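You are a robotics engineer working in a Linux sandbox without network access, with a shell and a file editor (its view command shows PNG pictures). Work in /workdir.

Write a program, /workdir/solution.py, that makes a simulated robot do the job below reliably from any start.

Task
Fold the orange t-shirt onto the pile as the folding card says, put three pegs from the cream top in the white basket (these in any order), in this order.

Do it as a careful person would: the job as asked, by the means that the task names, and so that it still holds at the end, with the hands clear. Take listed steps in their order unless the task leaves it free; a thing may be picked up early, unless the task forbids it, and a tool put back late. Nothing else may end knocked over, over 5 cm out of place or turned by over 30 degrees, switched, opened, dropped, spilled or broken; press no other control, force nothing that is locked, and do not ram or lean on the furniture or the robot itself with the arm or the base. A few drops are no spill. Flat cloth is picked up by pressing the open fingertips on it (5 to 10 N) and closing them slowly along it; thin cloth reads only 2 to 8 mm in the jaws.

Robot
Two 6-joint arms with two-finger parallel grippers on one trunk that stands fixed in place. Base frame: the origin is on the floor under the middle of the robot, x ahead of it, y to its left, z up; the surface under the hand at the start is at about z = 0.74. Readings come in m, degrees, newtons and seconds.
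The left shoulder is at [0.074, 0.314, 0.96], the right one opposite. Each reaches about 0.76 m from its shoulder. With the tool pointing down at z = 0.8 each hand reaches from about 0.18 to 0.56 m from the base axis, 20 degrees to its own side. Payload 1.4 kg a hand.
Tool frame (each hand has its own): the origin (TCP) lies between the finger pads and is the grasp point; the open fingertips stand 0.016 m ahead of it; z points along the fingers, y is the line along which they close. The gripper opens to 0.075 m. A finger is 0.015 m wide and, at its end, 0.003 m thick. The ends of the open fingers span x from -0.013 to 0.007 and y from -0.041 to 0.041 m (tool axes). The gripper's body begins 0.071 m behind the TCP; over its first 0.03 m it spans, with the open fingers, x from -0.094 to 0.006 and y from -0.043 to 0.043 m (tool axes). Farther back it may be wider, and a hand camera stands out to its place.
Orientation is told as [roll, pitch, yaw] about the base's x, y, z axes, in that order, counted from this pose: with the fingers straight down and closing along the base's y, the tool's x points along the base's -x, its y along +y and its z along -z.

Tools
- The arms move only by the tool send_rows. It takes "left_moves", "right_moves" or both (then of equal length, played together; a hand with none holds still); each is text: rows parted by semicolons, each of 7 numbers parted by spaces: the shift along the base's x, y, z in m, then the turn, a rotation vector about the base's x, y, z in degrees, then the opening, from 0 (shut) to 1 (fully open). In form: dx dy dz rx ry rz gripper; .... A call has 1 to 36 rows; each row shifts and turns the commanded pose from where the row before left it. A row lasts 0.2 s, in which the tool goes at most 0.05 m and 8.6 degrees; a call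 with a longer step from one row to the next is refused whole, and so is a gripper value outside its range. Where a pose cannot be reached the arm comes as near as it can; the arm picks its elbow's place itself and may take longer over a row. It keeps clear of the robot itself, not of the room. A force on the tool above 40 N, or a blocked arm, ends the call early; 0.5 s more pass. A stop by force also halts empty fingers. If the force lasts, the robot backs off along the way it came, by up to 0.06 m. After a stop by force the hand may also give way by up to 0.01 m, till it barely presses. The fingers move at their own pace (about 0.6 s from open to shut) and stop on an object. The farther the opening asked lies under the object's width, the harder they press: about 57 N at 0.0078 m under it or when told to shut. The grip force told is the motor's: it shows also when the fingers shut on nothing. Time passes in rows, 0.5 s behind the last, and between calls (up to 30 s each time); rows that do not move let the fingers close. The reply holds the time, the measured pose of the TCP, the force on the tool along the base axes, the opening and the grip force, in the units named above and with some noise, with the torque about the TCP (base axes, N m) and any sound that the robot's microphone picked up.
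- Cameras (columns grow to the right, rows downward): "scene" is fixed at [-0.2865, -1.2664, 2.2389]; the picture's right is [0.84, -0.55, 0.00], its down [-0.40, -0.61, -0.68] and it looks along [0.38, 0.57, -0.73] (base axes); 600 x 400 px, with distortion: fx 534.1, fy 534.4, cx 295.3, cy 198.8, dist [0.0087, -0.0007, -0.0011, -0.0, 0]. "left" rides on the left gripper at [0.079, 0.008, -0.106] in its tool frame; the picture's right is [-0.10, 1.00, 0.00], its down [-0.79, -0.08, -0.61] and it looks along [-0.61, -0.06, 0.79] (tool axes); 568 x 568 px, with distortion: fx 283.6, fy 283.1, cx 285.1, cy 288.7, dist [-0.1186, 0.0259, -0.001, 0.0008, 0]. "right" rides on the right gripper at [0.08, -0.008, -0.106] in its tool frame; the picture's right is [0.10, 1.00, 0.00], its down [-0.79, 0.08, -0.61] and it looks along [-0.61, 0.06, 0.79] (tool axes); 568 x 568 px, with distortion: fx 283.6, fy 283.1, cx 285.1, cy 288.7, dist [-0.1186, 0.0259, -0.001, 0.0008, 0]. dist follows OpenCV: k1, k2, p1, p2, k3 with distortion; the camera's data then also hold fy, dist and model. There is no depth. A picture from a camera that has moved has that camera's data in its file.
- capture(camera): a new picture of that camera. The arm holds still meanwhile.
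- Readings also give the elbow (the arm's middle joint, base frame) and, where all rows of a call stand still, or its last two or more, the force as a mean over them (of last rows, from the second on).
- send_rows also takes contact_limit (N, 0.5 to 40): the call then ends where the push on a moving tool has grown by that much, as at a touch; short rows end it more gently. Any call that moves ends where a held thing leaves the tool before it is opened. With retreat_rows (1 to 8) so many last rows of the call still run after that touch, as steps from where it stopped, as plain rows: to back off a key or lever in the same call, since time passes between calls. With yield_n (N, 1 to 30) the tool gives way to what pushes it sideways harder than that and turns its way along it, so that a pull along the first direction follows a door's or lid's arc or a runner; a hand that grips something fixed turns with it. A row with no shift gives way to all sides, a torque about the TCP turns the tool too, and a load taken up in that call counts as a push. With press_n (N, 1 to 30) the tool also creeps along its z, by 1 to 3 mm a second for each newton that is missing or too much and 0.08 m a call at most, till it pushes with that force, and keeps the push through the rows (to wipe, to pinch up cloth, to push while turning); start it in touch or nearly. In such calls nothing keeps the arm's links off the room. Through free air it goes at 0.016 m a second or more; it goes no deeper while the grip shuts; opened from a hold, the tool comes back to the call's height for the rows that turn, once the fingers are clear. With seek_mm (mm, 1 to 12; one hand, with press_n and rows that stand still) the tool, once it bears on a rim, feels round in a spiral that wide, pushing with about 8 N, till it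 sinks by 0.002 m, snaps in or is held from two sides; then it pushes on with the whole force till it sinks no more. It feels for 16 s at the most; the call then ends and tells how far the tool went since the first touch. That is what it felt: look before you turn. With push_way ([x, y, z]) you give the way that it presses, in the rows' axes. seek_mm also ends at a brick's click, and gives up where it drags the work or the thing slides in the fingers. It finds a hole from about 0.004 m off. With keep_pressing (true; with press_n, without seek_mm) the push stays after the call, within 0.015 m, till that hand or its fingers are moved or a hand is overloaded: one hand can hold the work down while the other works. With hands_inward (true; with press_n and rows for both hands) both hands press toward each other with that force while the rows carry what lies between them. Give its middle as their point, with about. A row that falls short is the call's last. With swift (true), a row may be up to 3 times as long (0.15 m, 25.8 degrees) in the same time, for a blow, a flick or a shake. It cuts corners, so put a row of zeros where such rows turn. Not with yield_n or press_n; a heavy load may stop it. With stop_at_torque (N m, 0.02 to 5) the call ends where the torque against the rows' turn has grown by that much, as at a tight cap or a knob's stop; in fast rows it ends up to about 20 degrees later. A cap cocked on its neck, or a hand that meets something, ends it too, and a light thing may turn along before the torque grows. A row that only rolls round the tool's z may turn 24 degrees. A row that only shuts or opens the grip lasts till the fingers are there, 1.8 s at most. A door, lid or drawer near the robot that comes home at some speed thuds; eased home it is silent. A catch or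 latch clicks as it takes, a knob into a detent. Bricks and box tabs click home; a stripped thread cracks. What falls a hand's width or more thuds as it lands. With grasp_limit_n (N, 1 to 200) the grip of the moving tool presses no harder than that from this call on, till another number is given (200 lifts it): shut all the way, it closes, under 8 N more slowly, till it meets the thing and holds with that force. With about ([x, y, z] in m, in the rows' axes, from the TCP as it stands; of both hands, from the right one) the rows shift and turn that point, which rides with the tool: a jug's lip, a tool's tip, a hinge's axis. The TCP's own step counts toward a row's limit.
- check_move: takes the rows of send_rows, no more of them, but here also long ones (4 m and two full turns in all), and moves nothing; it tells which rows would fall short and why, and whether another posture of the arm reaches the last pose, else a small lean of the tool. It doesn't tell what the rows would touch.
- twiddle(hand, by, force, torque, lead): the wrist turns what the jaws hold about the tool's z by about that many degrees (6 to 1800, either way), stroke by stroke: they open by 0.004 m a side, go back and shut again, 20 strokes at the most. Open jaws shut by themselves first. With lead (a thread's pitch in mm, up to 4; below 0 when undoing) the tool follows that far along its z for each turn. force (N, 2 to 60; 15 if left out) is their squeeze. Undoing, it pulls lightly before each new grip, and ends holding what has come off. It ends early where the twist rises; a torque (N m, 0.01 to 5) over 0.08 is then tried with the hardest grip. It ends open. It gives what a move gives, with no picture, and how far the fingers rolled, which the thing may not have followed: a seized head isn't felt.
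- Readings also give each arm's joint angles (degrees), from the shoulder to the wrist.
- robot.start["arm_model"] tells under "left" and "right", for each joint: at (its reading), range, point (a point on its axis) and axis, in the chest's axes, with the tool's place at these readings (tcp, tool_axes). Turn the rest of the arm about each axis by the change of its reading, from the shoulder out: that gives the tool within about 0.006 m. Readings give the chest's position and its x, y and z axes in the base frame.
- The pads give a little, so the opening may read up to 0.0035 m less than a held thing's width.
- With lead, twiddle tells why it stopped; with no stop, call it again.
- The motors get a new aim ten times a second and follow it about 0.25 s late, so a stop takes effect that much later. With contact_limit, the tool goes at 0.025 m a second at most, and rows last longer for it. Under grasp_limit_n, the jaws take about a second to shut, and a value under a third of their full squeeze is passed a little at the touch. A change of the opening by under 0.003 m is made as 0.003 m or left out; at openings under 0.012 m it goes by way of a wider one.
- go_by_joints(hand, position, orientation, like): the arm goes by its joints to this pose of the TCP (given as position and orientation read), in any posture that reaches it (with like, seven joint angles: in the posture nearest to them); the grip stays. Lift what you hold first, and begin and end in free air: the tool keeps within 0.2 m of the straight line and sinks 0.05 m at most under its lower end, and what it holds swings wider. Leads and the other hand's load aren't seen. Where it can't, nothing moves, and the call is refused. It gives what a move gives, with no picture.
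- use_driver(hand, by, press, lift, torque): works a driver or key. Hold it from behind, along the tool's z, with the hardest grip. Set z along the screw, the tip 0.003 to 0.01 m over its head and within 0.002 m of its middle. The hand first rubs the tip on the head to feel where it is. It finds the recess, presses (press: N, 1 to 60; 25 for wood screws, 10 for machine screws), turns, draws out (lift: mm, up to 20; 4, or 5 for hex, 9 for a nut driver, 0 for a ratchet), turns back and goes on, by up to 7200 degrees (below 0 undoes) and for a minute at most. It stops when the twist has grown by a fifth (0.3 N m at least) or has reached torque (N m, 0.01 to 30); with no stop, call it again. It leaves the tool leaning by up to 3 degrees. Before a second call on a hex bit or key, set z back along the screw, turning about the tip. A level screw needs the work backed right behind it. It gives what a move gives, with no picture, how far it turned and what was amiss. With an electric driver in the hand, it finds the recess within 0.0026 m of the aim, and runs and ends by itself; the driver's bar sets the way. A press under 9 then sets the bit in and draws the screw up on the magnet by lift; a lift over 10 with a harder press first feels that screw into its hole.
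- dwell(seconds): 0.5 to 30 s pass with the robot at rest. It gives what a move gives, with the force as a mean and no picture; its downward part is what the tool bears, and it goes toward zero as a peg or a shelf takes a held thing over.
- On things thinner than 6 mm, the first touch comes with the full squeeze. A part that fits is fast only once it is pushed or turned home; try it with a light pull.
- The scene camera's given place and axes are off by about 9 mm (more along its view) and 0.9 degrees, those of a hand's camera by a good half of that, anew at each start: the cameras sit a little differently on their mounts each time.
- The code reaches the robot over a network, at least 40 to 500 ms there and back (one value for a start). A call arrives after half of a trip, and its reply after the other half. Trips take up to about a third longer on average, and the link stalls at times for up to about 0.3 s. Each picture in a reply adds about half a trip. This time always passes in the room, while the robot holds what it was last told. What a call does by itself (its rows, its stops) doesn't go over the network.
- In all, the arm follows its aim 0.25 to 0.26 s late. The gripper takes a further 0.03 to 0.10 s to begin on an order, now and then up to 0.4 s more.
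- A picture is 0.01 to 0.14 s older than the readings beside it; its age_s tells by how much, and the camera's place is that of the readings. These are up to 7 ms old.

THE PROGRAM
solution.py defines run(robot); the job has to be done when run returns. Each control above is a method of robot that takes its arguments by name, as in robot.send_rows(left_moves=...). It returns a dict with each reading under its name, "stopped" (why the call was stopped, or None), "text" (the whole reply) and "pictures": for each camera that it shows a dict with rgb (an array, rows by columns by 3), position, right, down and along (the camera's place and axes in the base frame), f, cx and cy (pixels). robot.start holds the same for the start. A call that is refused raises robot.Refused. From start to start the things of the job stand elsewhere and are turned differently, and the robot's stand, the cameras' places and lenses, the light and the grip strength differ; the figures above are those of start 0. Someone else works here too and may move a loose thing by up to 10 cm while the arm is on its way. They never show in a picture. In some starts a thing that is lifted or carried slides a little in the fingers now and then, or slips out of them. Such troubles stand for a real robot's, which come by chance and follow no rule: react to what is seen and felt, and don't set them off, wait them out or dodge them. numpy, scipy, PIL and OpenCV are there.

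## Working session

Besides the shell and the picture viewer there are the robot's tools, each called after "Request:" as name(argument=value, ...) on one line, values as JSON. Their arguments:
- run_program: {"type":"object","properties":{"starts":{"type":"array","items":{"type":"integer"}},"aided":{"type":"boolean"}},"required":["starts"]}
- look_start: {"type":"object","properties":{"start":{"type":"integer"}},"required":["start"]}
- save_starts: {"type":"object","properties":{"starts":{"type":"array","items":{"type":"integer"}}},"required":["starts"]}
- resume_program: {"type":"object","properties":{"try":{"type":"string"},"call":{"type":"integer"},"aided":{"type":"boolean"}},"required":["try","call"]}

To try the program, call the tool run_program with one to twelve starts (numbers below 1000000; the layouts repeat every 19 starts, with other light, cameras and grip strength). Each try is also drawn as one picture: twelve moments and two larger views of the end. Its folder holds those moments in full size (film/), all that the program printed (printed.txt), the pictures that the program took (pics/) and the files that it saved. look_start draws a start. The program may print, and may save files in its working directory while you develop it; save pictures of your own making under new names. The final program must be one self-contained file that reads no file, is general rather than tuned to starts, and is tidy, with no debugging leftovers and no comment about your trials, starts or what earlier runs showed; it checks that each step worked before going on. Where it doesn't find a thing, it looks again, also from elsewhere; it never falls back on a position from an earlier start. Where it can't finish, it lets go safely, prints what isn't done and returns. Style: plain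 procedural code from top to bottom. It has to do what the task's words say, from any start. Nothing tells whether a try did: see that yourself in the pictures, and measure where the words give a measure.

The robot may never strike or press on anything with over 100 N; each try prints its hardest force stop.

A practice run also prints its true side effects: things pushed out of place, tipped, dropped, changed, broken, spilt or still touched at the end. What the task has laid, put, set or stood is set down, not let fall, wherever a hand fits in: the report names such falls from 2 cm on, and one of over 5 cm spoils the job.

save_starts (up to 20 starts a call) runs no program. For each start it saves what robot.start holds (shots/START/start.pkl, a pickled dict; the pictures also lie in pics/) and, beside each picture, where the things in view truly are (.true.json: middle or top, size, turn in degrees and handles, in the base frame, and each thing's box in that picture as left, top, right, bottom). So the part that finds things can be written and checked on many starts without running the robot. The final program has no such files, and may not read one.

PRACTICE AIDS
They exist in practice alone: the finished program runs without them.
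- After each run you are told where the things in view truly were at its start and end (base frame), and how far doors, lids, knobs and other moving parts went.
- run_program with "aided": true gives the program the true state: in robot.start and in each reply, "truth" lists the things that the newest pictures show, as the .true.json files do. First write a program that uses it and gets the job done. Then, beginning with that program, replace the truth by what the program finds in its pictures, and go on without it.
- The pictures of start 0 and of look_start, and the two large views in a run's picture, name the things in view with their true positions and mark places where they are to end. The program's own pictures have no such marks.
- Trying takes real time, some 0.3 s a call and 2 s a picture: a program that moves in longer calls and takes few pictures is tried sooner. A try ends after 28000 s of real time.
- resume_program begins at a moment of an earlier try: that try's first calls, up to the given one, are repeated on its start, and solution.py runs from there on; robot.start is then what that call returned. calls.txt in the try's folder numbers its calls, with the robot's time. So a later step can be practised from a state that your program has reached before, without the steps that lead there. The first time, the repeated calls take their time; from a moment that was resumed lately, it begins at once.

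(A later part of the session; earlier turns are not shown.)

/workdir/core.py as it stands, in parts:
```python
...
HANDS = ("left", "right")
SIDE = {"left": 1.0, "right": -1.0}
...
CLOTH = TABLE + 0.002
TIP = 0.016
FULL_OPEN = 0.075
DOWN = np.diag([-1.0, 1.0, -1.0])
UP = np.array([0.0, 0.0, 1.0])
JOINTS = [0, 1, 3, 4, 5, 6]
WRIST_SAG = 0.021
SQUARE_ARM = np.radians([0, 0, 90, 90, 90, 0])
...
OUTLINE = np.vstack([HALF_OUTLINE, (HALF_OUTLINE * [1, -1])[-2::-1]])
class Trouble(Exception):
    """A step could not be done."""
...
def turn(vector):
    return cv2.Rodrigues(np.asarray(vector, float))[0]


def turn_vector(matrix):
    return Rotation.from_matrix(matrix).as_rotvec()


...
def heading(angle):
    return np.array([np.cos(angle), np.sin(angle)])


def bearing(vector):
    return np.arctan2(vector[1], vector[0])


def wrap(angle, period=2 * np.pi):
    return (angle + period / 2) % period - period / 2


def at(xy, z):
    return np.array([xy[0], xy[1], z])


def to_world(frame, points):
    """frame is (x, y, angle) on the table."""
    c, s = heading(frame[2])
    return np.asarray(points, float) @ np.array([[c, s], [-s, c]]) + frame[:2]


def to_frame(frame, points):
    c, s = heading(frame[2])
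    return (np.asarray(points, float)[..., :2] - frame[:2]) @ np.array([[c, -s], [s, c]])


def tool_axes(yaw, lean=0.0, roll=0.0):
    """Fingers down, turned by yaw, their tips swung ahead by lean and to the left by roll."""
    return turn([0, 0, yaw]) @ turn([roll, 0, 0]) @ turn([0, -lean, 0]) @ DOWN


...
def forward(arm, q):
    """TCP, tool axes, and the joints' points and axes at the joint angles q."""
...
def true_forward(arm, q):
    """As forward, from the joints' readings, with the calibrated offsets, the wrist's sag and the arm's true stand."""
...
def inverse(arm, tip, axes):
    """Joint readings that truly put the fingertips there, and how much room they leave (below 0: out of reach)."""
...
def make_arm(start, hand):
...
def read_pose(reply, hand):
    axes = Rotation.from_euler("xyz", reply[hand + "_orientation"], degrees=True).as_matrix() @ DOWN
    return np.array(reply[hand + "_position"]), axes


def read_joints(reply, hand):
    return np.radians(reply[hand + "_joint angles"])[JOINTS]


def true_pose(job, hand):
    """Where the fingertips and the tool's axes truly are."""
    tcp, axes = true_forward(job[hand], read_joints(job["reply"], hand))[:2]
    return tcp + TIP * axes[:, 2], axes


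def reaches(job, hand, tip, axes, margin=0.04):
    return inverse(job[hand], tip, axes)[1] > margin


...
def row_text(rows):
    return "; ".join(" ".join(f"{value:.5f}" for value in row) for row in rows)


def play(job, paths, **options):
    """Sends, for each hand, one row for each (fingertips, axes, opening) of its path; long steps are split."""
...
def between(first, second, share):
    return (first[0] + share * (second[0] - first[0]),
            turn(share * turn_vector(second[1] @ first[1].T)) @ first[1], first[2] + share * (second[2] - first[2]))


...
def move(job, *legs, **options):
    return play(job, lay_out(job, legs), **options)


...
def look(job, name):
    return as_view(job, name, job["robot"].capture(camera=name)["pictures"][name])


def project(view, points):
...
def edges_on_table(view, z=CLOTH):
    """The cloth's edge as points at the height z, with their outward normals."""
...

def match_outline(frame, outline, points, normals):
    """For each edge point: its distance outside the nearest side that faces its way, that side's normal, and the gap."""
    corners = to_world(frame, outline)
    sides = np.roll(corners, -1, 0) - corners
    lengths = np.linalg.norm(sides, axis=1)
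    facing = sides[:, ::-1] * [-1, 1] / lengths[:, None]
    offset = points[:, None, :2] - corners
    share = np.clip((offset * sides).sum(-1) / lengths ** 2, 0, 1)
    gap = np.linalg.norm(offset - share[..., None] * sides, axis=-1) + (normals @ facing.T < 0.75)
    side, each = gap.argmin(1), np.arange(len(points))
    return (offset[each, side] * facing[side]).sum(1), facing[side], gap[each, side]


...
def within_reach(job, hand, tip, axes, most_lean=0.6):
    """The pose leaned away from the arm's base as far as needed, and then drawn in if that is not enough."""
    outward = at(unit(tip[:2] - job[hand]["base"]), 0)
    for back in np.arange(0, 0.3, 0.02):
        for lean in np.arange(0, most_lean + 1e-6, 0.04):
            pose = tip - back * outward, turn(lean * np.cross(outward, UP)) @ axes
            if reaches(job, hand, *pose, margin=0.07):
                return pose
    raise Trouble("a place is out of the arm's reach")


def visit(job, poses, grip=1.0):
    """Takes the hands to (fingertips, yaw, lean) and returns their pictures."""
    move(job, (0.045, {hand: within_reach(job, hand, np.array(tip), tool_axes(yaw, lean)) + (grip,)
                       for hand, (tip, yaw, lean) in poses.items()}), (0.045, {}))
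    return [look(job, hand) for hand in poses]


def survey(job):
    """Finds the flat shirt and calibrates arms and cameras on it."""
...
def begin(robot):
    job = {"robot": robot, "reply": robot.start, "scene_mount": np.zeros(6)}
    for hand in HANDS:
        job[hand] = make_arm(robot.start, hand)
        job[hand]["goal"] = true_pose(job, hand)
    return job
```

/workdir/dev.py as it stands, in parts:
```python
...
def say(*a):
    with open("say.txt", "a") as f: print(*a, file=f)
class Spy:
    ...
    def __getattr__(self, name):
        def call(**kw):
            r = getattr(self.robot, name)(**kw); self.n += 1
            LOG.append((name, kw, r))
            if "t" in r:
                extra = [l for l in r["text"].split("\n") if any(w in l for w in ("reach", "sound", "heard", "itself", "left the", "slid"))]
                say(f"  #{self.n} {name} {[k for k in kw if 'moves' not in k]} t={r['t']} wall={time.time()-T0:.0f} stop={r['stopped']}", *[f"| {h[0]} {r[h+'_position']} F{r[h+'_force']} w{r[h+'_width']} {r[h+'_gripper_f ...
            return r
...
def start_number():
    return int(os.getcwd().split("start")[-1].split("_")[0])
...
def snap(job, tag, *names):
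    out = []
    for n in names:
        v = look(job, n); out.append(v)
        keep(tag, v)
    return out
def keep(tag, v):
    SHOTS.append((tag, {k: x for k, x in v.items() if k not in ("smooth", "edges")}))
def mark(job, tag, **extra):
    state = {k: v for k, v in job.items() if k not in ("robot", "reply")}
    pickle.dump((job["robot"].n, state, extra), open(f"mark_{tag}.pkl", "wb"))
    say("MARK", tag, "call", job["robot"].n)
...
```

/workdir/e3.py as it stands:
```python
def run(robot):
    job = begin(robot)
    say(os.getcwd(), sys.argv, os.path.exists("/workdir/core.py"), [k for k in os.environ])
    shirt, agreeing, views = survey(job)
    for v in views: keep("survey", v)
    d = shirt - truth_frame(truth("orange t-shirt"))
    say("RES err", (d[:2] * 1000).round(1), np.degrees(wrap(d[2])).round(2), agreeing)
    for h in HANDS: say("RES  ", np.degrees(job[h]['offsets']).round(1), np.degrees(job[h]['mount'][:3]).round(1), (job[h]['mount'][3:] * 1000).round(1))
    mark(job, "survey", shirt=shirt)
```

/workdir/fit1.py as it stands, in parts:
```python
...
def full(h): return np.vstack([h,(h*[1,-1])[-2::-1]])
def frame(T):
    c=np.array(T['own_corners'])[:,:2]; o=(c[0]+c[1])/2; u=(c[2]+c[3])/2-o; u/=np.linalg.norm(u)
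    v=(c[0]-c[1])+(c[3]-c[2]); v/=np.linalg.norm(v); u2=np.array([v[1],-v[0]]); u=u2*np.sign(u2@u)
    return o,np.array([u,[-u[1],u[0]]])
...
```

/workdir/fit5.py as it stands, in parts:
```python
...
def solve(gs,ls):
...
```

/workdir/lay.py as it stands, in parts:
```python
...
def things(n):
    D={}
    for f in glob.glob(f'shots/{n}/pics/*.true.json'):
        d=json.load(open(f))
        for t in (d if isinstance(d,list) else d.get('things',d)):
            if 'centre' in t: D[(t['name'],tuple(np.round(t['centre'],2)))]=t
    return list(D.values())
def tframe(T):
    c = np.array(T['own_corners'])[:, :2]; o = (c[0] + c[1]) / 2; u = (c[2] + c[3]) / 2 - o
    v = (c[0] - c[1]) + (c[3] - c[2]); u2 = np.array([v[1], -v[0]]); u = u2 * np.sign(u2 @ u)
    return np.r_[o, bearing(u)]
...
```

```bash
cd /workdir
cat > cloth.py <<'E'


# ---------------------------------------------------------------- cloth

def nudge(job, shifts):
    rows = {hand + "_moves": row_text([np.r_[np.clip(shift, -0.025, 0.025), 0, 0, 0, job[hand]["grip"]]])
            for hand, shift in shifts.items()}
    job["reply"] = job["robot"].send_rows(**rows)
    for hand, shift in shifts.items():
        job[hand]["command"] = (job[hand]["command"][0] + np.clip(shift, -0.025, 0.025), job[hand]["command"][1])


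def settle(job, hands, tolerance=0.003, tries=2, weights=(1, 1, 1)):
    """Shifts the command by what the soft joints have fallen short of the goal."""
    for _ in range(tries):
        misses = {hand: (job[hand]["goal"][0] - true_pose(job, hand)[0]) * weights for hand in hands}
        if max(np.linalg.norm(miss) for miss in misses.values()) < tolerance:
            return
        nudge(job, misses)


def after_press(job, hands):
    """A pressing call leaves the command below the place of touch."""
    for hand in hands:
        tcp, axes = job[hand]["command"]
        job[hand]["command"] = (at(tcp, job["reply"][hand + "_position"][2] - 0.013), axes)
        if job["reply"]["stopped"]:
            job[hand]["command"] = read_pose(job["reply"], hand)


def squeeze(job, hands, force=7):
    """Presses the open fingertips on the cloth and shuts them slowly along it."""
    rows = {hand + "_moves": row_text([[0, 0, 0, 0, 0, 0, job[hand]["grip"] * share]
                                       for share in [1] * 7 + [0.8, 0.6, 0.42, 0.25, 0, 0]]) for hand in hands}
    job["reply"] = job["robot"].send_rows(**rows, press_n=force)
    after_press(job, hands)
    for hand in hands:
        job[hand]["grip"] = 0.0
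    if job["reply"]["stopped"]:
        job["reply"] = job["robot"].send_rows(**{hand + "_moves": row_text([np.zeros(7)]) for hand in hands})
    return {hand: job["reply"][hand + "_width"] for hand in hands}


def level_pinch(job, hand, tip, yaw, most_lean=0.72):
    """Tool axes that close along a level line across yaw, leaning about that line as little as the reach allows."""
    out = bearing(tip[:2] - job[hand]["base"])
    for lean in np.arange(0, most_lean, 0.03):
        for way in sorted((yaw, yaw + np.pi), key=lambda angle: abs(wrap(angle - out))):
            axes = tool_axes(way, lean * np.sign(np.cos(way - out)))
            if reaches(job, hand, tip, axes, 0.1) and reaches(job, hand, tip + 0.04 * UP, axes):
                return axes
    raise Trouble("a place on the shirt is out of reach")


def pinch(job, grasps, top=CLOTH):
    """grasps gives each hand (middle between the open fingers, axes, opening in m)."""
    move(job, (0.045, {hand: (at(xy, top + 0.04), axes, opening / FULL_OPEN) for hand, (xy, axes, opening) in grasps.items()}),
         (0.02, {hand: (at(grasp[0], top + 0.004), None, None) for hand, grasp in grasps.items()}))
    say("above", *miss(job, grasps))
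    settle(job, grasps, weights=(1, 1, 0), tries=1)
    widths = squeeze(job, grasps)
    say("pinched", widths, *miss(job, grasps))
    return widths


def track(views, frame, outline, sides=None, z=CLOTH, spread=(0.03, 0.03, 0.1)):
    """Fits the frame so that the views show these sides of the outline; also returns how many edge points agree."""
    seen = []
    for view in views:
        points, normals = edges_on_table(view, z)
        rays = points - view["place"]
        seen.append((points, normals, rays, (rays ** 2).sum(1) / -rays[:, 2] / view["f"]))
    prior = np.r_[spread, [0.004] * 3 * len(views)] ** -2.0
    x = np.zeros(len(prior))
    for near in (0.02, 0.02, 0.012, 0.008, 0.005, 0.003, 0.002):
        normal, pull, agreeing = np.diag(prior), -x * prior, 0
        for k, (points, normals, rays, pixel) in enumerate(seen):
            error, facing, gap = match_outline(frame + x[:3], outline, points, normals, sides)
            lever = points[:, :2] - frame[:2] - x[:2]
            slope = np.zeros((len(points), len(x)))
            slope[:, :3] = -np.c_[facing, lever[:, 0] * facing[:, 1] - lever[:, 1] * facing[:, 0]]
            slope[:, 3 + 3 * k:6 + 3 * k] = np.cross(rays, np.c_[facing, -(facing * rays[:, :2]).sum(1) / rays[:, 2]])
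            error = error + slope[:, 3:] @ x[3:]
            weight = 1 / (1 + (gap / (near + 2 * pixel)) ** 2) ** 2 / (4 * pixel + 1.5 * near) ** 2
            normal += slope.T @ (slope * weight[:, None])
            pull -= slope.T @ (error * weight)
            agreeing += int((gap < near + 2 * pixel).sum())
        x += np.linalg.solve(normal, pull)
    return frame + x[:3], agreeing


def miss(job, hands):
    out = []
    for h in hands:
        tip, axes = true_pose(job, h)
        out += [h[0], np.round((tip - job[h]["goal"][0]) * 1000, 1), "rot", np.round(np.degrees(axes.T @ turn_vector(axes @ job[h]["goal"][1].T)), 1)]
    return out


def overview(job, xy, tag):
    views = visit(job, {hand: ([max(xy[0] - 0.04, 0.28), xy[1] + SIDE[hand] * 0.15, 0.93], -SIDE[hand] * 0.3, 0.0) for hand in HANDS})
    for v in views: keep(tag, v)
    return views
E
python3 - <<'E'
s=open('/workdir/core.py').read()
s=s.replace('def match_outline(frame, outline, points, normals):','def match_outline(frame, outline, points, normals, used=None):')
s=s.replace("""(normals @ facing.T < 0.75)
    side, each""","""(normals @ facing.T < 0.75)
    if used is not None:
        gap[:, ~used] += 1
    side, each""")
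s=s.replace("for lean in np.arange(0, most_lean + 1e-6, 0.04):","for lean in np.arange(0, most_lean + 1e-6, 0.02):")
open('/workdir/core.py','w').write(s)
E
cat > e6.py <<'E'

HALF_WIDTH = 0.092


def clip_outline(outline, side, limit):
    """The outline with what lies beyond v = side * limit folded away."""
    points = []
    for a, b in zip(outline, np.roll(outline, -1, 0)):
        da, db = side * a[1] - limit, side * b[1] - limit
        if da <= 0:
            points.append(a)
        if da * db < 0:
            points.append(a + (b - a) * da / (da - db))
    return np.array(points)


def sides_within(outline, side, limit):
    return np.minimum(side * outline[:, 1], side * np.roll(outline, -1, 0)[:, 1]) < limit - 1e-6


def fold_flap(job, shirt, side, outline, var, tag):
    hem, sleeve = ("right", "left") if np.sin(shirt[2]) > 0 else ("left", "right")
    flip = np.array([1, side])
    op, d0 = var["op"], var["d0"]
    seam, cuff = np.array([0.479, -0.878]), np.array([-0.878, -0.479])
    plan = {hem: (np.array([0.013, 0.1665]), np.array([0, -1.0]), d0)}
    if var["sleeve"] == "A" or tag == "far":
        plan[sleeve] = (np.array([0.3407, 0.2561]) + 0.013 * seam, cuff, d0)
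    else:
        plan[sleeve] = (np.array([0.3407, 0.2561]) + 0.012 * cuff, seam, d0 + 0.002)
    grasps, held, twist = {}, {}, {}
    for hand, (edge, inward, d) in plan.items():
        xy = to_world(shirt, (edge + inward * (d + op / 2)) * flip)
        across = shirt[2] + bearing(inward * flip)
        grasps[hand] = (xy, level_pinch(job, hand, at(xy, CLOTH), across + np.pi / 2), op)
        held[hand] = edge + inward * (d + op)
        if hand == sleeve:
            held[hand] = edge + inward * (d + (op / 2 if inward is cuff else op))
        twist[hand] = wrap(-2 * bearing(inward * flip), np.pi) * var["twist"]
    pinch(job, grasps)
    snap(job, tag + "0", *HANDS)
    start = {hand: to_frame(shirt, true_pose(job, hand)[0]) * flip for hand in HANDS}
    say("held", held, "start", start)

    def pose(hand, t, shirt):
        share = t / np.pi
        r = (start[hand][1] - HALF_WIDTH) * (1 - share) + (held[hand][1] - HALF_WIDTH - 0.004) * share
        uv = np.array([start[hand][0], HALF_WIDTH + r * np.cos(t)])
        tip = at(to_world(shirt, uv * flip), CLOTH + 0.007 + (var["k"] * r + 0.005) * np.sin(t))
        flat = tool_axes(bearing(grasps[hand][1][:, 1]) - np.pi / 2)
        axes = turn(share * twist[hand] * UP) @ between((0, grasps[hand][1], 0), (0, flat, 0), share)[1]
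        return within_reach(job, hand, tip, axes, 0.8) + (0.0,)

    base = clip_outline(outline, side, HALF_WIDTH - 0.02)
    used = sides_within(base, side, HALF_WIDTH - 0.02)
    play(job, {hand: [pose(hand, t, shirt) for t in np.linspace(0.25, 0.6 * np.pi, 7)] for hand in HANDS})
    say("mid", *miss(job, HANDS))
    new, n = track(snap(job, tag + "1", *HANDS), shirt, base, used)
    say("tracked", (new - shirt) * 1000, n)
    shirt = new
    play(job, {hand: [pose(hand, t, shirt) for t in np.linspace(0.6 * np.pi, np.pi, 7)[1:]] for hand in HANDS})
    say("end", *miss(job, HANDS))
    settle(job, HANDS)
    say("settled", *miss(job, HANDS))
    new, n = track(snap(job, tag + "2", *HANDS), shirt, base, used)
    say("tracked", (new - shirt) * 1000, n)
    onward = at(-side * heading(shirt[2] + np.pi / 2), 0)
    here = {hand: job[hand]["goal"] for hand in HANDS}
    P = lambda hand, d, z: within_reach(job, hand, here[hand][0] + d * onward + z * UP, here[hand][1], 0.3)
    play(job, {hand: [P(hand, d, z) + (g,) for d, z, g in
                      ((0, 0, 0.3), (0.002, 0, 0.3), (0.004, 0, 0.3), (0.015, 0.002, 0.3), (0.028, 0.005, 0.3), (0.04, 0.015, 0.3), (0.04, 0.04, 0.3))] for hand in HANDS})
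    snap(job, tag + "3", *HANDS)
    views = overview(job, to_world(shirt, [0.22, 0]), tag + "4")
    new, n = track(views, shirt, base, used)
    say("tracked", (new - shirt) * 1000, n, "now", new)
    return new


def slide(job, shirt, spots, goal, force, grip):
    """Presses on the cloth at these spots of its frame and slides it to the goal."""
    def pose(hand, frame, z):
        tip = at(to_world(frame, spots[hand]), z)
        return tip, level_pinch(job, hand, tip, frame[2] + np.pi / 2), grip
    move(job, (0.045, {hand: pose(hand, shirt, CLOTH + 0.04) for hand in spots}), (0.02, {hand: pose(hand, shirt, CLOTH + 0.006) for hand in spots}))
    count = int(np.linalg.norm(goal[:2] - shirt[:2]) / 0.015) + 2
    play(job, {hand: [pose(hand, shirt + (goal - shirt) * s, CLOTH + 0.006) for s in np.r_[[0] * 5, np.linspace(0, 1, count)[1:]]] for hand in spots}, press_n=force)
    after_press(job, spots)
    say("slid", *miss(job, spots))
    snap(job, "slid0", *spots)
    move(job, (0.03, {hand: pose(hand, goal, CLOTH + 0.04) for hand in spots}))


def run(robot):
    job = begin(robot)
    k = start_number() // 19 % 6
    shirt, agreeing, views = survey(job)
    mark(job, "survey", shirt=shirt)
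    side = np.sign(to_frame(shirt, np.zeros(2))[1])
    hem, sleeve = ("right", "left") if np.sin(shirt[2]) > 0 else ("left", "right")
    var = dict(op=0.036, d0=-0.004, sleeve="A", twist=1, k=0.75, force=4)
    var.update([{}, dict(sleeve="B"), dict(d0=0.005, op=0.03, twist=0, force=7), dict(sleeve="B", twist=0, k=0.5, force=2), dict(k=0.95, twist=0), dict(sleeve="B", d0=0.005, op=0.03, k=0.95)][k])
    say("variant", var, shirt)
    edge = to_world(shirt, OUTLINE)[:, 0].min() - 0.02
    shirt = fold_flap(job, shirt, side, OUTLINE, var, "near")
    mark(job, "near", shirt=shirt)
    outline = clip_outline(OUTLINE, side, HALF_WIDTH)
    middle = to_world(shirt, [0.22, 0])
    angle = np.sign(np.sin(shirt[2])) * np.pi / 2
    goal = np.r_[[max(edge + HALF_WIDTH, 0.31), middle[1]] - 0.22 * heading(angle), shirt[2] + wrap(angle - shirt[2])]
    slide(job, shirt, {hem: [0.06, side * 0.068], sleeve: [0.35, side * 0.068]}, goal, var["force"], 1.0)
    shirt, n = track(overview(job, to_world(goal, [0.22, 0]), "slid1"), goal, outline)
    say("after slide", (shirt - goal) * 1000, n)
    mark(job, "slid", shirt=shirt)
    shirt = fold_flap(job, shirt, -side, outline, var, "far")
    mark(job, "far", shirt=shirt)
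    snap(job, "far5", "scene")
E
cat core.py cloth.py e6.py dev.py > solution.py; python3 -c "import ast;ast.parse(open('solution.py').read())"
```

```text
(no output)
```

```bash
cd /workdir && cat > mock.py <<'E'
# kinematic mock: python3 mock.py startnumber...  (runs solution.py in /tmp/mock_startN)
import sys,os,pickle,copy,importlib.util,shutil
import core as C
from core import *
from lay import things,tframe
class Refused(Exception): pass
class Mock:
    Refused=Refused
    def __init__(s,n):
        s.start=pickle.load(open(f'/workdir/shots/{n%19}/start.pkl','rb')); os.chdir('/workdir'); s.things=things(n%19)
        s.arm={h:make_arm(s.start,h) for h in HANDS}; s.pose={h:read_pose(s.start,h) for h in HANDS}; s.grip={h:1. for h in HANDS}; s.t=0
        s.cam={h:(s.pose[h][1].T@(np.array(p['position'])-s.pose[h][0]), s.pose[h][1].T@np.array([p['right'],p['down'],p['along']]).T) for h in HANDS for p in [s.start['pictures'][h]]}
        s.shirt=[tframe(t) for t in s.things if 'own_corners' in t][0]
        s.q={h:read_joints(s.start,h) for h in HANDS}
    def ik(s,h,pose):
        a=s.arm[h]; q,room=inverse(a,pose[0]+TIP*pose[1][:,2],pose[1]); q[3]-=WRIST_SAG*np.sin(np.sum((q-SQUARE_ARM)[1:4])); return q,room
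    def reply(s,text=''):
        r={'t':round(s.t,1),'stopped':None,'text':text,'pictures':{}}
        for h in HANDS:
            q=np.zeros(7); q[JOINTS]=np.degrees(s.q[h]); p,a=forward(s.arm[h],s.q[h])[:2]
            r.update({h+'_position':list(np.round(p,4)),h+'_orientation':list(Rotation.from_matrix(a@DOWN).as_euler('xyz',degrees=True)),h+'_force':[0,0,0],h+'_width':max(0.003,s.grip[h]*.075),h+'_gripper_force':50,h+'_joint angles':list(q)})
        return r
    def send_rows(s,**kw):
        text=''
        for h in HANDS:
            if h+'_moves' not in kw: continue
            rows=np.array([[float(x) for x in r.split()] for r in kw[h+'_moves'].split(';')]); assert len(rows)<=36
            for i,r in enumerate(rows):
                assert np.linalg.norm(r[:3])<=.05 and np.linalg.norm(r[3:6])<=8.6 and 0<=r[6]<=1,r
                s.pose[h]=(s.pose[h][0]+r[:3],turn(np.radians(r[3:6]))@s.pose[h][1]); s.grip[h]=r[6]
                q,room=s.ik(h,s.pose[h]); s.q[h]=q
                if room<-0.005: text+=f'\n{h} out of reach row {i} room {room:.3f} q {np.degrees(q).round()}'
        s.t+=.2*len(rows)+.5
        if text: print('  REACH',round(s.t,1),text.split('\n')[1])
        return s.reply(text)
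    def capture(s,camera):
        p=dict(s.start['pictures'][camera])
        if camera in HANDS:
            t,a=forward(s.arm[camera],s.q[camera])[:2]; A=a@s.cam[camera][1]; p.update(position=t+a@s.cam[camera][0],right=A[:,0],down=A[:,1],along=A[:,2])
            t,a=true_forward(s.arm[camera],s.q[camera])[:2]; v=dict(p,place=t+a@s.cam[camera][0],axes=a@s.cam[camera][1])
            im=np.full((568,568,3),(170,165,150),np.uint8)
            P=to_world(s.shirt,np.vstack([np.linspace(a,b,20) for a,b in zip(OUTLINE,np.roll(OUTLINE,-1,0))])); px=project(v,np.c_[P,np.full(len(P),CLOTH)])
            cv2.fillPoly(im,[np.round(px[px[:,0]>-999]*8).astype(np.int32)],(200,120,20),shift=3); p['rgb']=im
        return {'pictures':{camera:p},'text':'','stopped':None}
for n in map(int,sys.argv[1:]):
    m=Mock(n); d=f'/tmp/mock_start{n}'; shutil.rmtree(d,ignore_errors=True); os.makedirs(d); os.chdir(d)
    spec=importlib.util.spec_from_file_location('sol','/workdir/solution.py'); M=importlib.util.module_from_spec(spec); spec.loader.exec_module(M)
    if hasattr(M,'mock_patch'): M.mock_patch(m)
    print('start',n); M.run(m); print('  t',round(m.t,1))
E
cat >> dev.py <<'E'
def mock_patch(m):
    global track
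    track = lambda views, frame, *a, **k: (frame, 100)
E
cat core.py cloth.py e6.py dev.py > solution.py; time python3 mock.py 4 22 42 60 80 98
```

```text
start 4
  t 47.1
start 22
  t 48.5
start 42
  t 47.1
start 60
  t 47.7
start 80
  t 47.3
start 98
  t 48.7
real	0m10.647s
user	0m13.612s
sys	0m0.626s
```

Request:
run_program(starts=[4,22,42,60,80,98], aided=true)

```text
start 4: the program ran to its end; ended at 40 s after 42 calls; force stops 0; side effects: none; picture: runs/008_start4/film.png
truly, at the start (base frame, m): orange t-shirt middle [0.466, 0.021, 0.742], its own corners (two of the hem, then the upper outer ends) [[0.588, -0.237, 0.742], [0.261, -0.177, 0.742], [0.239, 0.18, 0.743], [0.735, 0.088, 0.743]], the middle of its top edge [0.503, 0.22, 0.742], 100% lying open; peg middle [0.406, 0.571, 0.746], turned -41.0 degrees; white basket top [0.664, 0.392, 0.744], turned -13.0 degrees; peg middle [0.339, 0.445, 0.746], turned 64.0 degrees; peg middle [0.517, -0.586, 0.746], turned 110.0 degrees; white basket middle [0.664, 0.392, 0.765], turned -13.0 degrees; folded orange t-shirt middle [0.399, -0.384, 0.771], turned -90.0 degrees; folded orange t-shirt middle [0.397, -0.382, 0.75], turned -93.0 degrees
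truly, at the end (base frame, m): orange t-shirt middle [0.445, -0.019, 0.745], its own corners (two of the hem, then the upper outer ends) [[0.49, -0.272, 0.742], [0.295, -0.215, 0.758], [0.476, 0.089, 0.757], [0.678, 0.033, 0.742]], the middle of its top edge [0.463, 0.19, 0.742], 73% lying open; peg middle [0.406, 0.571, 0.746], turned -41.0 degrees; white basket top [0.664, 0.392, 0.744], turned -13.0 degrees; peg middle [0.339, 0.445, 0.746], turned 64.0 degrees; peg middle [0.517, -0.586, 0.746], turned 110.0 degrees; folded orange t-shirt middle [0.399, -0.384, 0.771], turned -90.0 degrees; folded orange t-shirt middle [0.397, -0.382, 0.75], turned -93.0 degrees
inch(job, hand, at(xy, CLOTH), across + np.pi / 2), op)
                        ~~~~~~~~~~~^^^^^^^^^^^^^^^^^^^^^^^^^^^^^^^^^^^^^^^^^^^^^^
  File "solution.py", line 510, in level_pinch
    raise Trouble("a place on the shirt is out of reach")
<run_path>.Trouble: a place on the shirt is out of reach

start 22: the program ran to its end; ended at 68 s after 63 calls; force stops 0; side effects: none; picture: runs/008_start22/film.png
truly, at the start (base frame, m): orange t-shirt middle [0.465, 0.009, 0.742], its own corners (two of the hem, then the upper outer ends) [[0.295, 0.238, 0.742], [0.629, 0.243, 0.742], [0.719, -0.103, 0.743], [0.214, -0.109, 0.743]], the middle of its top edge [0.468, -0.194, 0.742], 100% lying open; peg middle [0.537, -0.613, 0.746], turned 54.0 degrees; white basket top [0.444, 0.425, 0.744], turned -81.0 degrees; peg middle [0.255, 0.39, 0.746], turned 168.0 degrees; peg middle [0.411, 0.652, 0.746], turned -37.0 degrees; blue scrap tray middle [0.28, -0.61, 0.751], turned -90.0 degrees; folded orange t-shirt middle [0.376, -0.388, 0.771], turned -80.0 degrees; folded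 orange t-shirt middle [0.375, -0.378, 0.75], turned -83.0 degrees; new wheel middle [0.265, -0.745, 0.75], turned -90.0 degrees; white basket middle [0.444, 0.425, 0.765], turned -81.0 degrees; folding card middle [0.725, -0.421, 0.881], turned -103.0 degrees; gumball machine leaflet middle [0.679, -0.815, 0.873], turned -90.0 degrees
truly, at the end (base frame, m): orange t-shirt middle [0.322, 0.019, 0.748], its own corners (two of the hem, then the upper outer ends) [[0.275, 0.243, 0.756], [0.337, 0.245, 0.763], [0.303, -0.094, 0.755], [0.365, -0.1, 0.761]], the middle of its top edge [0.337, -0.181, 0.742], 49% lying open; peg middle [0.537, -0.613, 0.746], turned 54.0 degrees; white basket top [0.444, 0.425, 0.744], turned -81.0 degrees; peg middle [0.255, 0.39, 0.746], turned 168.0 degrees; peg middle [0.411, 0.652, 0.746], turned -37.0 degrees; folded orange t-shirt middle [0.376, -0.388, 0.771], turned -80.0 degrees; folded orange t-shirt middle [0.375, -0.378, 0.75], turned -83.0 degrees; white basket middle [0.444, 0.425, 0.765], turned -81.0 degrees

start 42: the program ran to its end; ended at 50 s after 42 calls; force stops 0; side effects: none; picture: runs/008_start42/film.png
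truly, at the start (base frame, m): orange t-shirt middle [0.466, 0.021, 0.742], its own corners (two of the hem, then the upper outer ends) [[0.588, -0.237, 0.742], [0.261, -0.177, 0.742], [0.239, 0.18, 0.743], [0.735, 0.088, 0.743]], the middle of its top edge [0.503, 0.22, 0.742], 100% lying open; peg middle [0.406, 0.571, 0.746], turned -41.0 degrees; white basket top [0.664, 0.392, 0.744], turned -13.0 degrees; peg middle [0.339, 0.445, 0.746], turned 64.0 degrees; peg middle [0.517, -0.586, 0.746], turned 110.0 degrees; folded orange t-shirt middle [0.399, -0.384, 0.771], turned -90.0 degrees; folded orange t-shirt middle [0.397, -0.382, 0.75], turned -93.0 degrees; blue scrap tray middle [0.28, -0.61, 0.751], turned -90.0 degrees; new wheel middle [0.265, -0.745, 0.75], turned -90.0 degrees; folding card middle [0.762, -0.398, 0.881], turned -88.0 degrees; white basket middle [0.664, 0.392, 0.765], turned -13.0 degrees
truly, at the end (base frame, m): orange t-shirt middle [0.46, -0.015, 0.745], its own corners (two of the hem, then the upper outer ends) [[0.504, -0.269, 0.742], [0.336, -0.218, 0.757], [0.495, 0.095, 0.751], [0.69, 0.036, 0.742]], the middle of its top edge [0.475, 0.194, 0.742], 72% lying open; peg middle [0.406, 0.571, 0.746], turned -41.0 degrees; white basket top [0.664, 0.392, 0.744], turned -13.0 degrees; peg middle [0.339, 0.445, 0.746], turned 64.0 degrees; peg middle [0.517, -0.586, 0.746], turned 110.0 degrees; folded orange t-shirt middle [0.399, -0.384, 0.771], turned -90.0 degrees; folded orange t-shirt middle [0.397, -0.382, 0.75], turned -93.0 degrees
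inch(job, hand, at(xy, CLOTH), across + np.pi / 2), op)
                        ~~~~~~~~~~~^^^^^^^^^^^^^^^^^^^^^^^^^^^^^^^^^^^^^^^^^^^^^^
  File "solution.py", line 510, in level_pinch
    raise Trouble("a place on the shirt is out of reach")
<run_path>.Trouble: a place on the shirt is out of reach

start 60: the program ran to its end; ended at 64 s after 61 calls; force stops 0; side effects: none; picture: runs/008_start60/film.png
truly, at the start (base frame, m): orange t-shirt middle [0.465, 0.008, 0.742], its own corners (two of the hem, then the upper outer ends) [[0.296, 0.238, 0.742], [0.629, 0.242, 0.742], [0.719, -0.103, 0.743], [0.214, -0.109, 0.743]], the middle of its top edge [0.468, -0.194, 0.742], 100% lying open; peg middle [0.536, -0.614, 0.746], turned 54.0 degrees; white basket top [0.445, 0.425, 0.744], turned -81.0 degrees; peg middle [0.255, 0.39, 0.746], turned 168.0 degrees; peg middle [0.411, 0.652, 0.746], turned -37.0 degrees; folded orange t-shirt middle [0.376, -0.388, 0.771], turned -80.0 degrees; folded orange t-shirt middle [0.375, -0.378, 0.75], turned -83.0 degrees; blue scrap tray middle [0.28, -0.61, 0.751], turned -90.0 degrees; white basket middle [0.445, 0.425, 0.765], turned -81.0 degrees; new wheel middle [0.265, -0.745, 0.75], turned -90.0 degrees
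truly, at the end (base frame, m): orange t-shirt middle [0.318, 0.024, 0.747], its own corners (two of the hem, then the upper outer ends) [[0.263, 0.246, 0.758], [0.361, 0.249, 0.766], [0.3, -0.075, 0.762], [0.343, -0.058, 0.752]], the middle of its top edge [0.328, -0.179, 0.742], 51% lying open; peg middle [0.536, -0.614, 0.746], turned 54.0 degrees; white basket top [0.445, 0.425, 0.744], turned -81.0 degrees; peg middle [0.255, 0.39, 0.746], turned 168.0 degrees; peg middle [0.411, 0.652, 0.746], turned -37.0 degrees; folded orange t-shirt middle [0.376, -0.388, 0.771], turned -80.0 degrees; folded orange t-shirt middle [0.375, -0.378, 0.75], turned -83.0 degrees; white basket middle [0.445, 0.425, 0.765], turned -81.0 degrees

start 80: the program ran to its end; ended at 41 s after 42 calls; force stops 1, the hardest at 40 N; side effects: none; picture: runs/008_start80/film.png
truly, at the start (base frame, m): orange t-shirt middle [0.466, 0.021, 0.742], its own corners (two of the hem, then the upper outer ends) [[0.588, -0.237, 0.742], [0.261, -0.177, 0.742], [0.239, 0.18, 0.743], [0.735, 0.088, 0.743]], the middle of its top edge [0.503, 0.22, 0.742], 100% lying open; peg middle [0.406, 0.571, 0.746], turned -41.0 degrees; peg middle [0.339, 0.445, 0.746], turned 64.0 degrees; peg middle [0.517, -0.586, 0.746], turned 110.0 degrees; folded orange t-shirt middle [0.399, -0.384, 0.771], turned -90.0 degrees; folded orange t-shirt middle [0.397, -0.382, 0.75], turned -93.0 degrees; blue scrap tray middle [0.28, -0.61, 0.751], turned -90.0 degrees; new wheel middle [0.265, -0.745, 0.75], turned -90.0 degrees; folding card middle [0.762, -0.398, 0.881], turned -88.0 degrees
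truly, at the end (base frame, m): orange t-shirt middle [0.502, -0.003, 0.745], its own corners (two of the hem, then the upper outer ends) [[0.533, -0.258, 0.742], [0.366, -0.197, 0.755], [0.528, 0.114, 0.749], [0.731, 0.039, 0.742]], the middle of its top edge [0.522, 0.205, 0.742], 70% lying open; peg middle [0.406, 0.571, 0.746], turned -41.0 degrees; white basket top [0.664, 0.392, 0.744], turned -13.0 degrees; peg middle [0.339, 0.445, 0.746], turned 64.0 degrees; peg middle [0.517, -0.586, 0.746], turned 110.0 degrees; folded orange t-shirt middle [0.399, -0.384, 0.771], turned -90.0 degrees; folded orange t-shirt middle [0.397, -0.382, 0.75], turned -93.0 degrees
inch(job, hand, at(xy, CLOTH), across + np.pi / 2), op)
                        ~~~~~~~~~~~^^^^^^^^^^^^^^^^^^^^^^^^^^^^^^^^^^^^^^^^^^^^^^
  File "solution.py", line 510, in level_pinch
    raise Trouble("a place on the shirt is out of reach")
<run_path>.Trouble: a place on the shirt is out of reach

start 98: the program ran to its end; ended at 74 s after 62 calls; force stops 1, the hardest at 40 N; side effects: none; picture: runs/008_start98/film.png
truly, at the start (base frame, m): orange t-shirt middle [0.465, 0.009, 0.742], its own corners (two of the hem, then the upper outer ends) [[0.295, 0.238, 0.742], [0.629, 0.243, 0.742], [0.719, -0.103, 0.743], [0.214, -0.109, 0.743]], the middle of its top edge [0.468, -0.194, 0.742], 100% lying open; peg middle [0.537, -0.613, 0.746], turned 54.0 degrees; white basket top [0.444, 0.425, 0.744], turned -81.0 degrees; peg middle [0.255, 0.39, 0.746], turned 168.0 degrees; peg middle [0.411, 0.652, 0.746], turned -37.0 degrees; blue scrap tray middle [0.28, -0.61, 0.751], turned -90.0 degrees; folded orange t-shirt middle [0.376, -0.388, 0.771], turned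 -80.0 degrees; folded orange t-shirt middle [0.375, -0.378, 0.75], turned -83.0 degrees; new wheel middle [0.265, -0.745, 0.75], turned -90.0 degrees; white basket middle [0.444, 0.425, 0.765], turned -81.0 degrees; folding card middle [0.725, -0.421, 0.881], turned -103.0 degrees; machine body middle [0.299, -0.945, 0.837], turned -90.0 degrees; gumball machine leaflet middle [0.679, -0.815, 0.873], turned -90.0 degrees
truly, at the end (base frame, m): orange t-shirt middle [0.32, 0.027, 0.749], its own corners (two of the hem, then the upper outer ends) [[0.253, 0.235, 0.767], [0.349, 0.252, 0.767], [0.294, -0.09, 0.761], [0.352, -0.079, 0.751]], the middle of its top edge [0.346, -0.172, 0.742], 47% lying open; peg middle [0.537, -0.613, 0.746], turned 54.0 degrees; white basket top [0.444, 0.425, 0.744], turned -81.0 degrees; peg middle [0.255, 0.39, 0.746], turned 168.0 degrees; peg middle [0.411, 0.652, 0.746], turned -37.0 degrees; folded orange t-shirt middle [0.376, -0.388, 0.771], turned -80.0 degrees; folded orange t-shirt middle [0.375, -0.378, 0.75], turned -83.0 degrees; white basket middle [0.444, 0.425, 0.765], turned -81.0 degrees
```

```bash
cd /workdir; for s in 4 22 80; do echo == $s; grep -vE "^  #|^  File|^    " runs/008_start$s/say.txt | cut -c1-200; done; grep -E "press_n|stop=s" runs/008_start{4,80,98}/say.txt | cut -c1-330; NC=6 XR="(0.15,0.75)" YR="(-0.33,0.33)" python3 sheet.py v/a.png 0.72 near4:left@o,near4:right@o,slid1:left@o,slid1:right@o,far4:left@o,far4:right@o runs/008_start{22,60,98};  NC=4 XR="(0.15,0.75)" YR="(-0.33,0.33)" python3 sheet.py v/b.png 0.72 near4:left@o,near4:right@o,slid1:left@o,slid1:right@o runs/008_start{4,42,80}
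```

```text
== 4
MARK survey call 16
variant {'op': 0.036, 'd0': -0.004, 'sleeve': 'A', 'twist': 1, 'k': 0.75, 'force': 4} [ 0.4132 -0.2081  1.3887]
above r [-2.2 -0.8  4.5] rot [-0.6 -0.1  0.7] l [-1.1 -0.7  5.3] rot [ 0.2  0.7 -0.4]
pinched {'right': 0.0034, 'left': 0.0031} r [10.1  0.7 -7. ] rot [ 2.4 -0.2  0.1] l [  5.5 -11.  -11.5] rot [ 3.1  0.3 -0.2]
held {'right': array([0.013 , 0.1345]), 'left': array([0.3346, 0.238 ])} start {'left': array([0.3248, 0.2306]), 'right': array([0.0156, 0.1427])}
mid l [ 2.5 -8.2  7.5] rot [ 0.7 -1.5 -1.1] r [-4.  -1.3  3.3] rot [0.5 0.  0.3]
tracked [-16.5058   0.3042 -20.8669] 311
end l [ 0.6 -4.8 12.9] rot [ 0.3 -0.5 -1. ] r [-4.1  0.1  6.9] rot [ 0.1  0.3 -0. ]
settled l [ 0.7 -1.  -1.5] rot [ 0.2 -0.7 -0.3] r [3.6 1.6 0. ] rot [0.5 0.  0.1]
tracked [ -1.9522   1.7891 -19.2101] 335
tracked [ 3.3792  1.8009 -2.2132] 246 now [ 0.4001 -0.206   1.3656]
MARK near call 34
slid r [22.2 10.1 -6.1] rot [-0.9 -3.5  0.3] l [ 54.5 -13.3 -12.4] rot [  2.1 -10.7   2.3]
after slide [  10.4329   -9.3543 -314.0622] 266
MARK slid call 42
Traceback (most recent call last):
<run_path>.Trouble: a place on the shirt is out of reach

== 22
MARK survey call 16
variant {'op': 0.036, 'd0': -0.004, 'sleeve': 'B', 'twist': 1, 'k': 0.75, 'force': 4} [0.4689 0.2366 4.7081]
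above l [ 1.5 -1.4  4.6] rot [-0.1 -0.1 -0.6] r [2.  3.  6.1] rot [-0.1 -0.5  0.7]
pinched {'left': 0.0035, 'right': 0.0032} l [10.3  0.5  1.9] rot [-2.5  0.4 -0.2] r [-0.3  0.6 -7.4] rot [-0.2 -0.4  0.5]
held {'left': array([0.013 , 0.1345]), 'right': array([0.3465, 0.2205])} start {'left': array([0.0124, 0.1422]), 'right': array([0.3372, 0.2366])}
mid l [ 1.  -1.3  3.2] rot [-1.3  0.3 -0.4] r [3.4 3.2 1.9] rot [ 1.2 -0.9  2.7]
tracked [-16.5161   1.3411   1.7355] 413
end l [-5.3  1.5  6.5] rot [ 0.2  0.8 -0.4] r [-1.   5.1 13.6] rot [ 0.7 -0.1  1.7]
settled l [ 0.1 -0.4  2.8] rot [ 0.1  0.8 -0.4] r [ 1.9 -1.8 -3.9] rot [1.1 0.1 0.6]
tracked [-2.1104 -1.0027  3.9698] 407
tracked [  5.6084  -1.7521 -13.0126] 271 now [0.458  0.2362 4.6968]
MARK near call 35
slid l [13.1 -4.1  1.9] rot [ 0.2 -2.3  0.5] r [16.4  4.4 -7.4] rot [-0.8 -2.3 -0.6]
after slide [ 9.8211 -0.1459 22.5577] 397
MARK slid call 43
above l [-0.6 -1.2 19.2] rot [-0.4  0.5 -0.4] r [ 1.6  3.3 19.1] rot [ 0.6 -0.6  0.3]
pinched {'left': 0.0029, 'right': 0.0029} l [ 6.5 -2.4  4. ] rot [-1.8  0.3 -0.1] r [15.3 10.2 -6. ] rot [-0.  -2.2  0.2]
held {'left': array([0.013 , 0.1345]), 'right': array([0.3346, 0.238 ])} start {'left': array([0.0156, 0.1589]), 'right': array([0.3248, 0.2535])}
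mid l [ -6.7   3.6 -16.4] rot [2.  1.2 0.5] r [  2.3   2.4 -24.7] rot [ 1.   2.5 -2.8]
tracked [  5.3176   0.0887 123.7407] 232
end l [-2.3  1.8  4. ] rot [0.2 0.8 0. ] r [13.6  5.  -4.4] rot [ 0.7 -0.7 -2.3]
settled l [-1.9  1.5  3.1] rot [ 0.3  1.6 -0.1] r [ 1.6  4.  -3.5] rot [-2.5 -1.7 -0.7]
tracked [ -6.6458   2.2386 -11.4862] 220
tracked [-10.6277   7.0301 -55.2626] 272 now [0.3145 0.2432 4.8034]
MARK far call 62
== 80
MARK survey call 16
variant {'op': 0.036, 'd0': -0.004, 'sleeve': 'A', 'twist': 0, 'k': 0.95, 'force': 4} [ 0.4128 -0.2105  1.3804]
above r [ 0.3 -1.5  3.9] rot [-0.2  0.2  0.8] l [-0.4  1.1  4.4] rot [ 0.   0.6 -0.4]
pinched {'right': 0.0026, 'left': 0.0035} r [ 9.3 -1.1  1.9] rot [2.2 0.3 0.1] l [ 5.9 -6.4 -2.2] rot [ 2.3  0.1 -0.3]
held {'right': array([0.013 , 0.1345]), 'left': array([0.3346, 0.238 ])} start {'left': array([0.3294, 0.231 ]), 'right': array([0.0137, 0.1431])}
mid l [ 2.9 -5.8  3.4] rot [ 2.  -1.2 -0.2] r [0.2 1.2 3.9] rot [ 0.9 -0.3  0.1]
tracked [-21.0341   9.0655 -45.9862] 294
end l [-3.4 -2.2 14.9] rot [ 0.2  0.7 -0. ] r [0.9 2.9 8.8] rot [ 0.7 -0.2 -0.2]
settled l [ 0.9 -2.1  5.2] rot [0.8 0.3 0.4] r [3.6 2.3 3. ] rot [ 1.2 -0.6 -0.2]
tracked [  0.6171   0.7239 -27.8637] 279
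tracked [  4.1394   2.2813 -62.9486] 206 now [ 0.3959 -0.1991  1.2714]
MARK near call 34
slid r [0. 0. 0.] rot [0. 0. 0.] l [0. 0. 0.] rot [0. 0. 0.]
after slide [  62.6956   -2.0956 -261.7972] 87
MARK slid call 42
Traceback (most recent call last):
<run_path>.Trouble: a place on the shirt is out of reach

runs/008_start4/say.txt:  #18 send_rows ['press_n'] t=20.7 wall=77 stop=None | l [0.2565, 0.1585, 0.7568] F[-1.5, 1.4, 10.6] w0.0031 36.5 | r [0.2819, -0.1556, 0.7561] F[0.1, -0.9, 9.8] w0.0034 41.3
runs/008_start4/say.txt:  #36 send_rows ['press_n'] t=37.2 wall=253 stop=None | l [0.3055, 0.1306, 0.7589] F[7.7, -0.4, 6.7] w0.0749 0.1 | r [0.2724, -0.1299, 0.7615] F[4.6, 1.5, 10.2] w0.0746 0.1
runs/008_start80/say.txt:  #18 send_rows ['press_n'] t=20.5 wall=82 stop=None | l [0.2575, 0.1607, 0.7571] F[-1.9, 0.3, 9.2] w0.0035 37.4 | r [0.2762, -0.1565, 0.7562] F[-0.6, -0.6, 10.8] w0.0026 37.1
runs/008_start80/say.txt:  #36 send_rows ['press_n'] t=36.7 wall=254 stop=stopped in row 10 (left hand): the force on the tool passed its limit at 40 N (the readings are from after the stop); the commanded pose is now the measured one | l [0.4142, 0.1567, 0.7609] F[-3.3, 1.3, 1.2] w0.0749 0.1 | r [0.3344, -0.1095, 0.7642] F[-2.6
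runs/008_start98/say.txt:  #18 send_rows ['press_n'] t=24.3 wall=121 stop=None | l [0.3237, 0.225, 0.7557] F[-2.7, -1.2, 9.6] w0.0032 52.7 | r [0.2386, -0.1032, 0.7578] F[-0.2, 0.6, 10.5] w0.0018 30.0
runs/008_start98/say.txt:  #21 send_rows [] t=27.2 wall=197 stop=stopped in row 8 (right hand): the force on the tool passed its limit at 40 N (the readings are from after the stop); the commanded pose is now the measured one | l [0.3579, 0.2254, 0.7986] F[3.8, -0.6, -0.6] w0.0031 52.1 | r [0.3359, -0.0992, 0.8891] F[4.0, 1.5, 0
runs/008_start98/say.txt:  #36 send_rows ['press_n'] t=45.9 wall=359 stop=None | l [0.2477, 0.177, 0.76] F[4.2, 0.2, 8.5] w0.075 0.1 | r [0.2586, -0.1028, 0.7598] F[3.9, 0.1, 9.6] w0.0746 0.1
runs/008_start98/say.txt:  #45 send_rows ['press_n'] t=59.0 wall=424 stop=None | l [0.4689, 0.2307, 0.7552] F[-3.8, 0.7, 9.0] w0.0026 47.0 | r [0.5799, -0.0767, 0.7583] F[-8.4, -2.7, 6.4] w0.003 33.9
```

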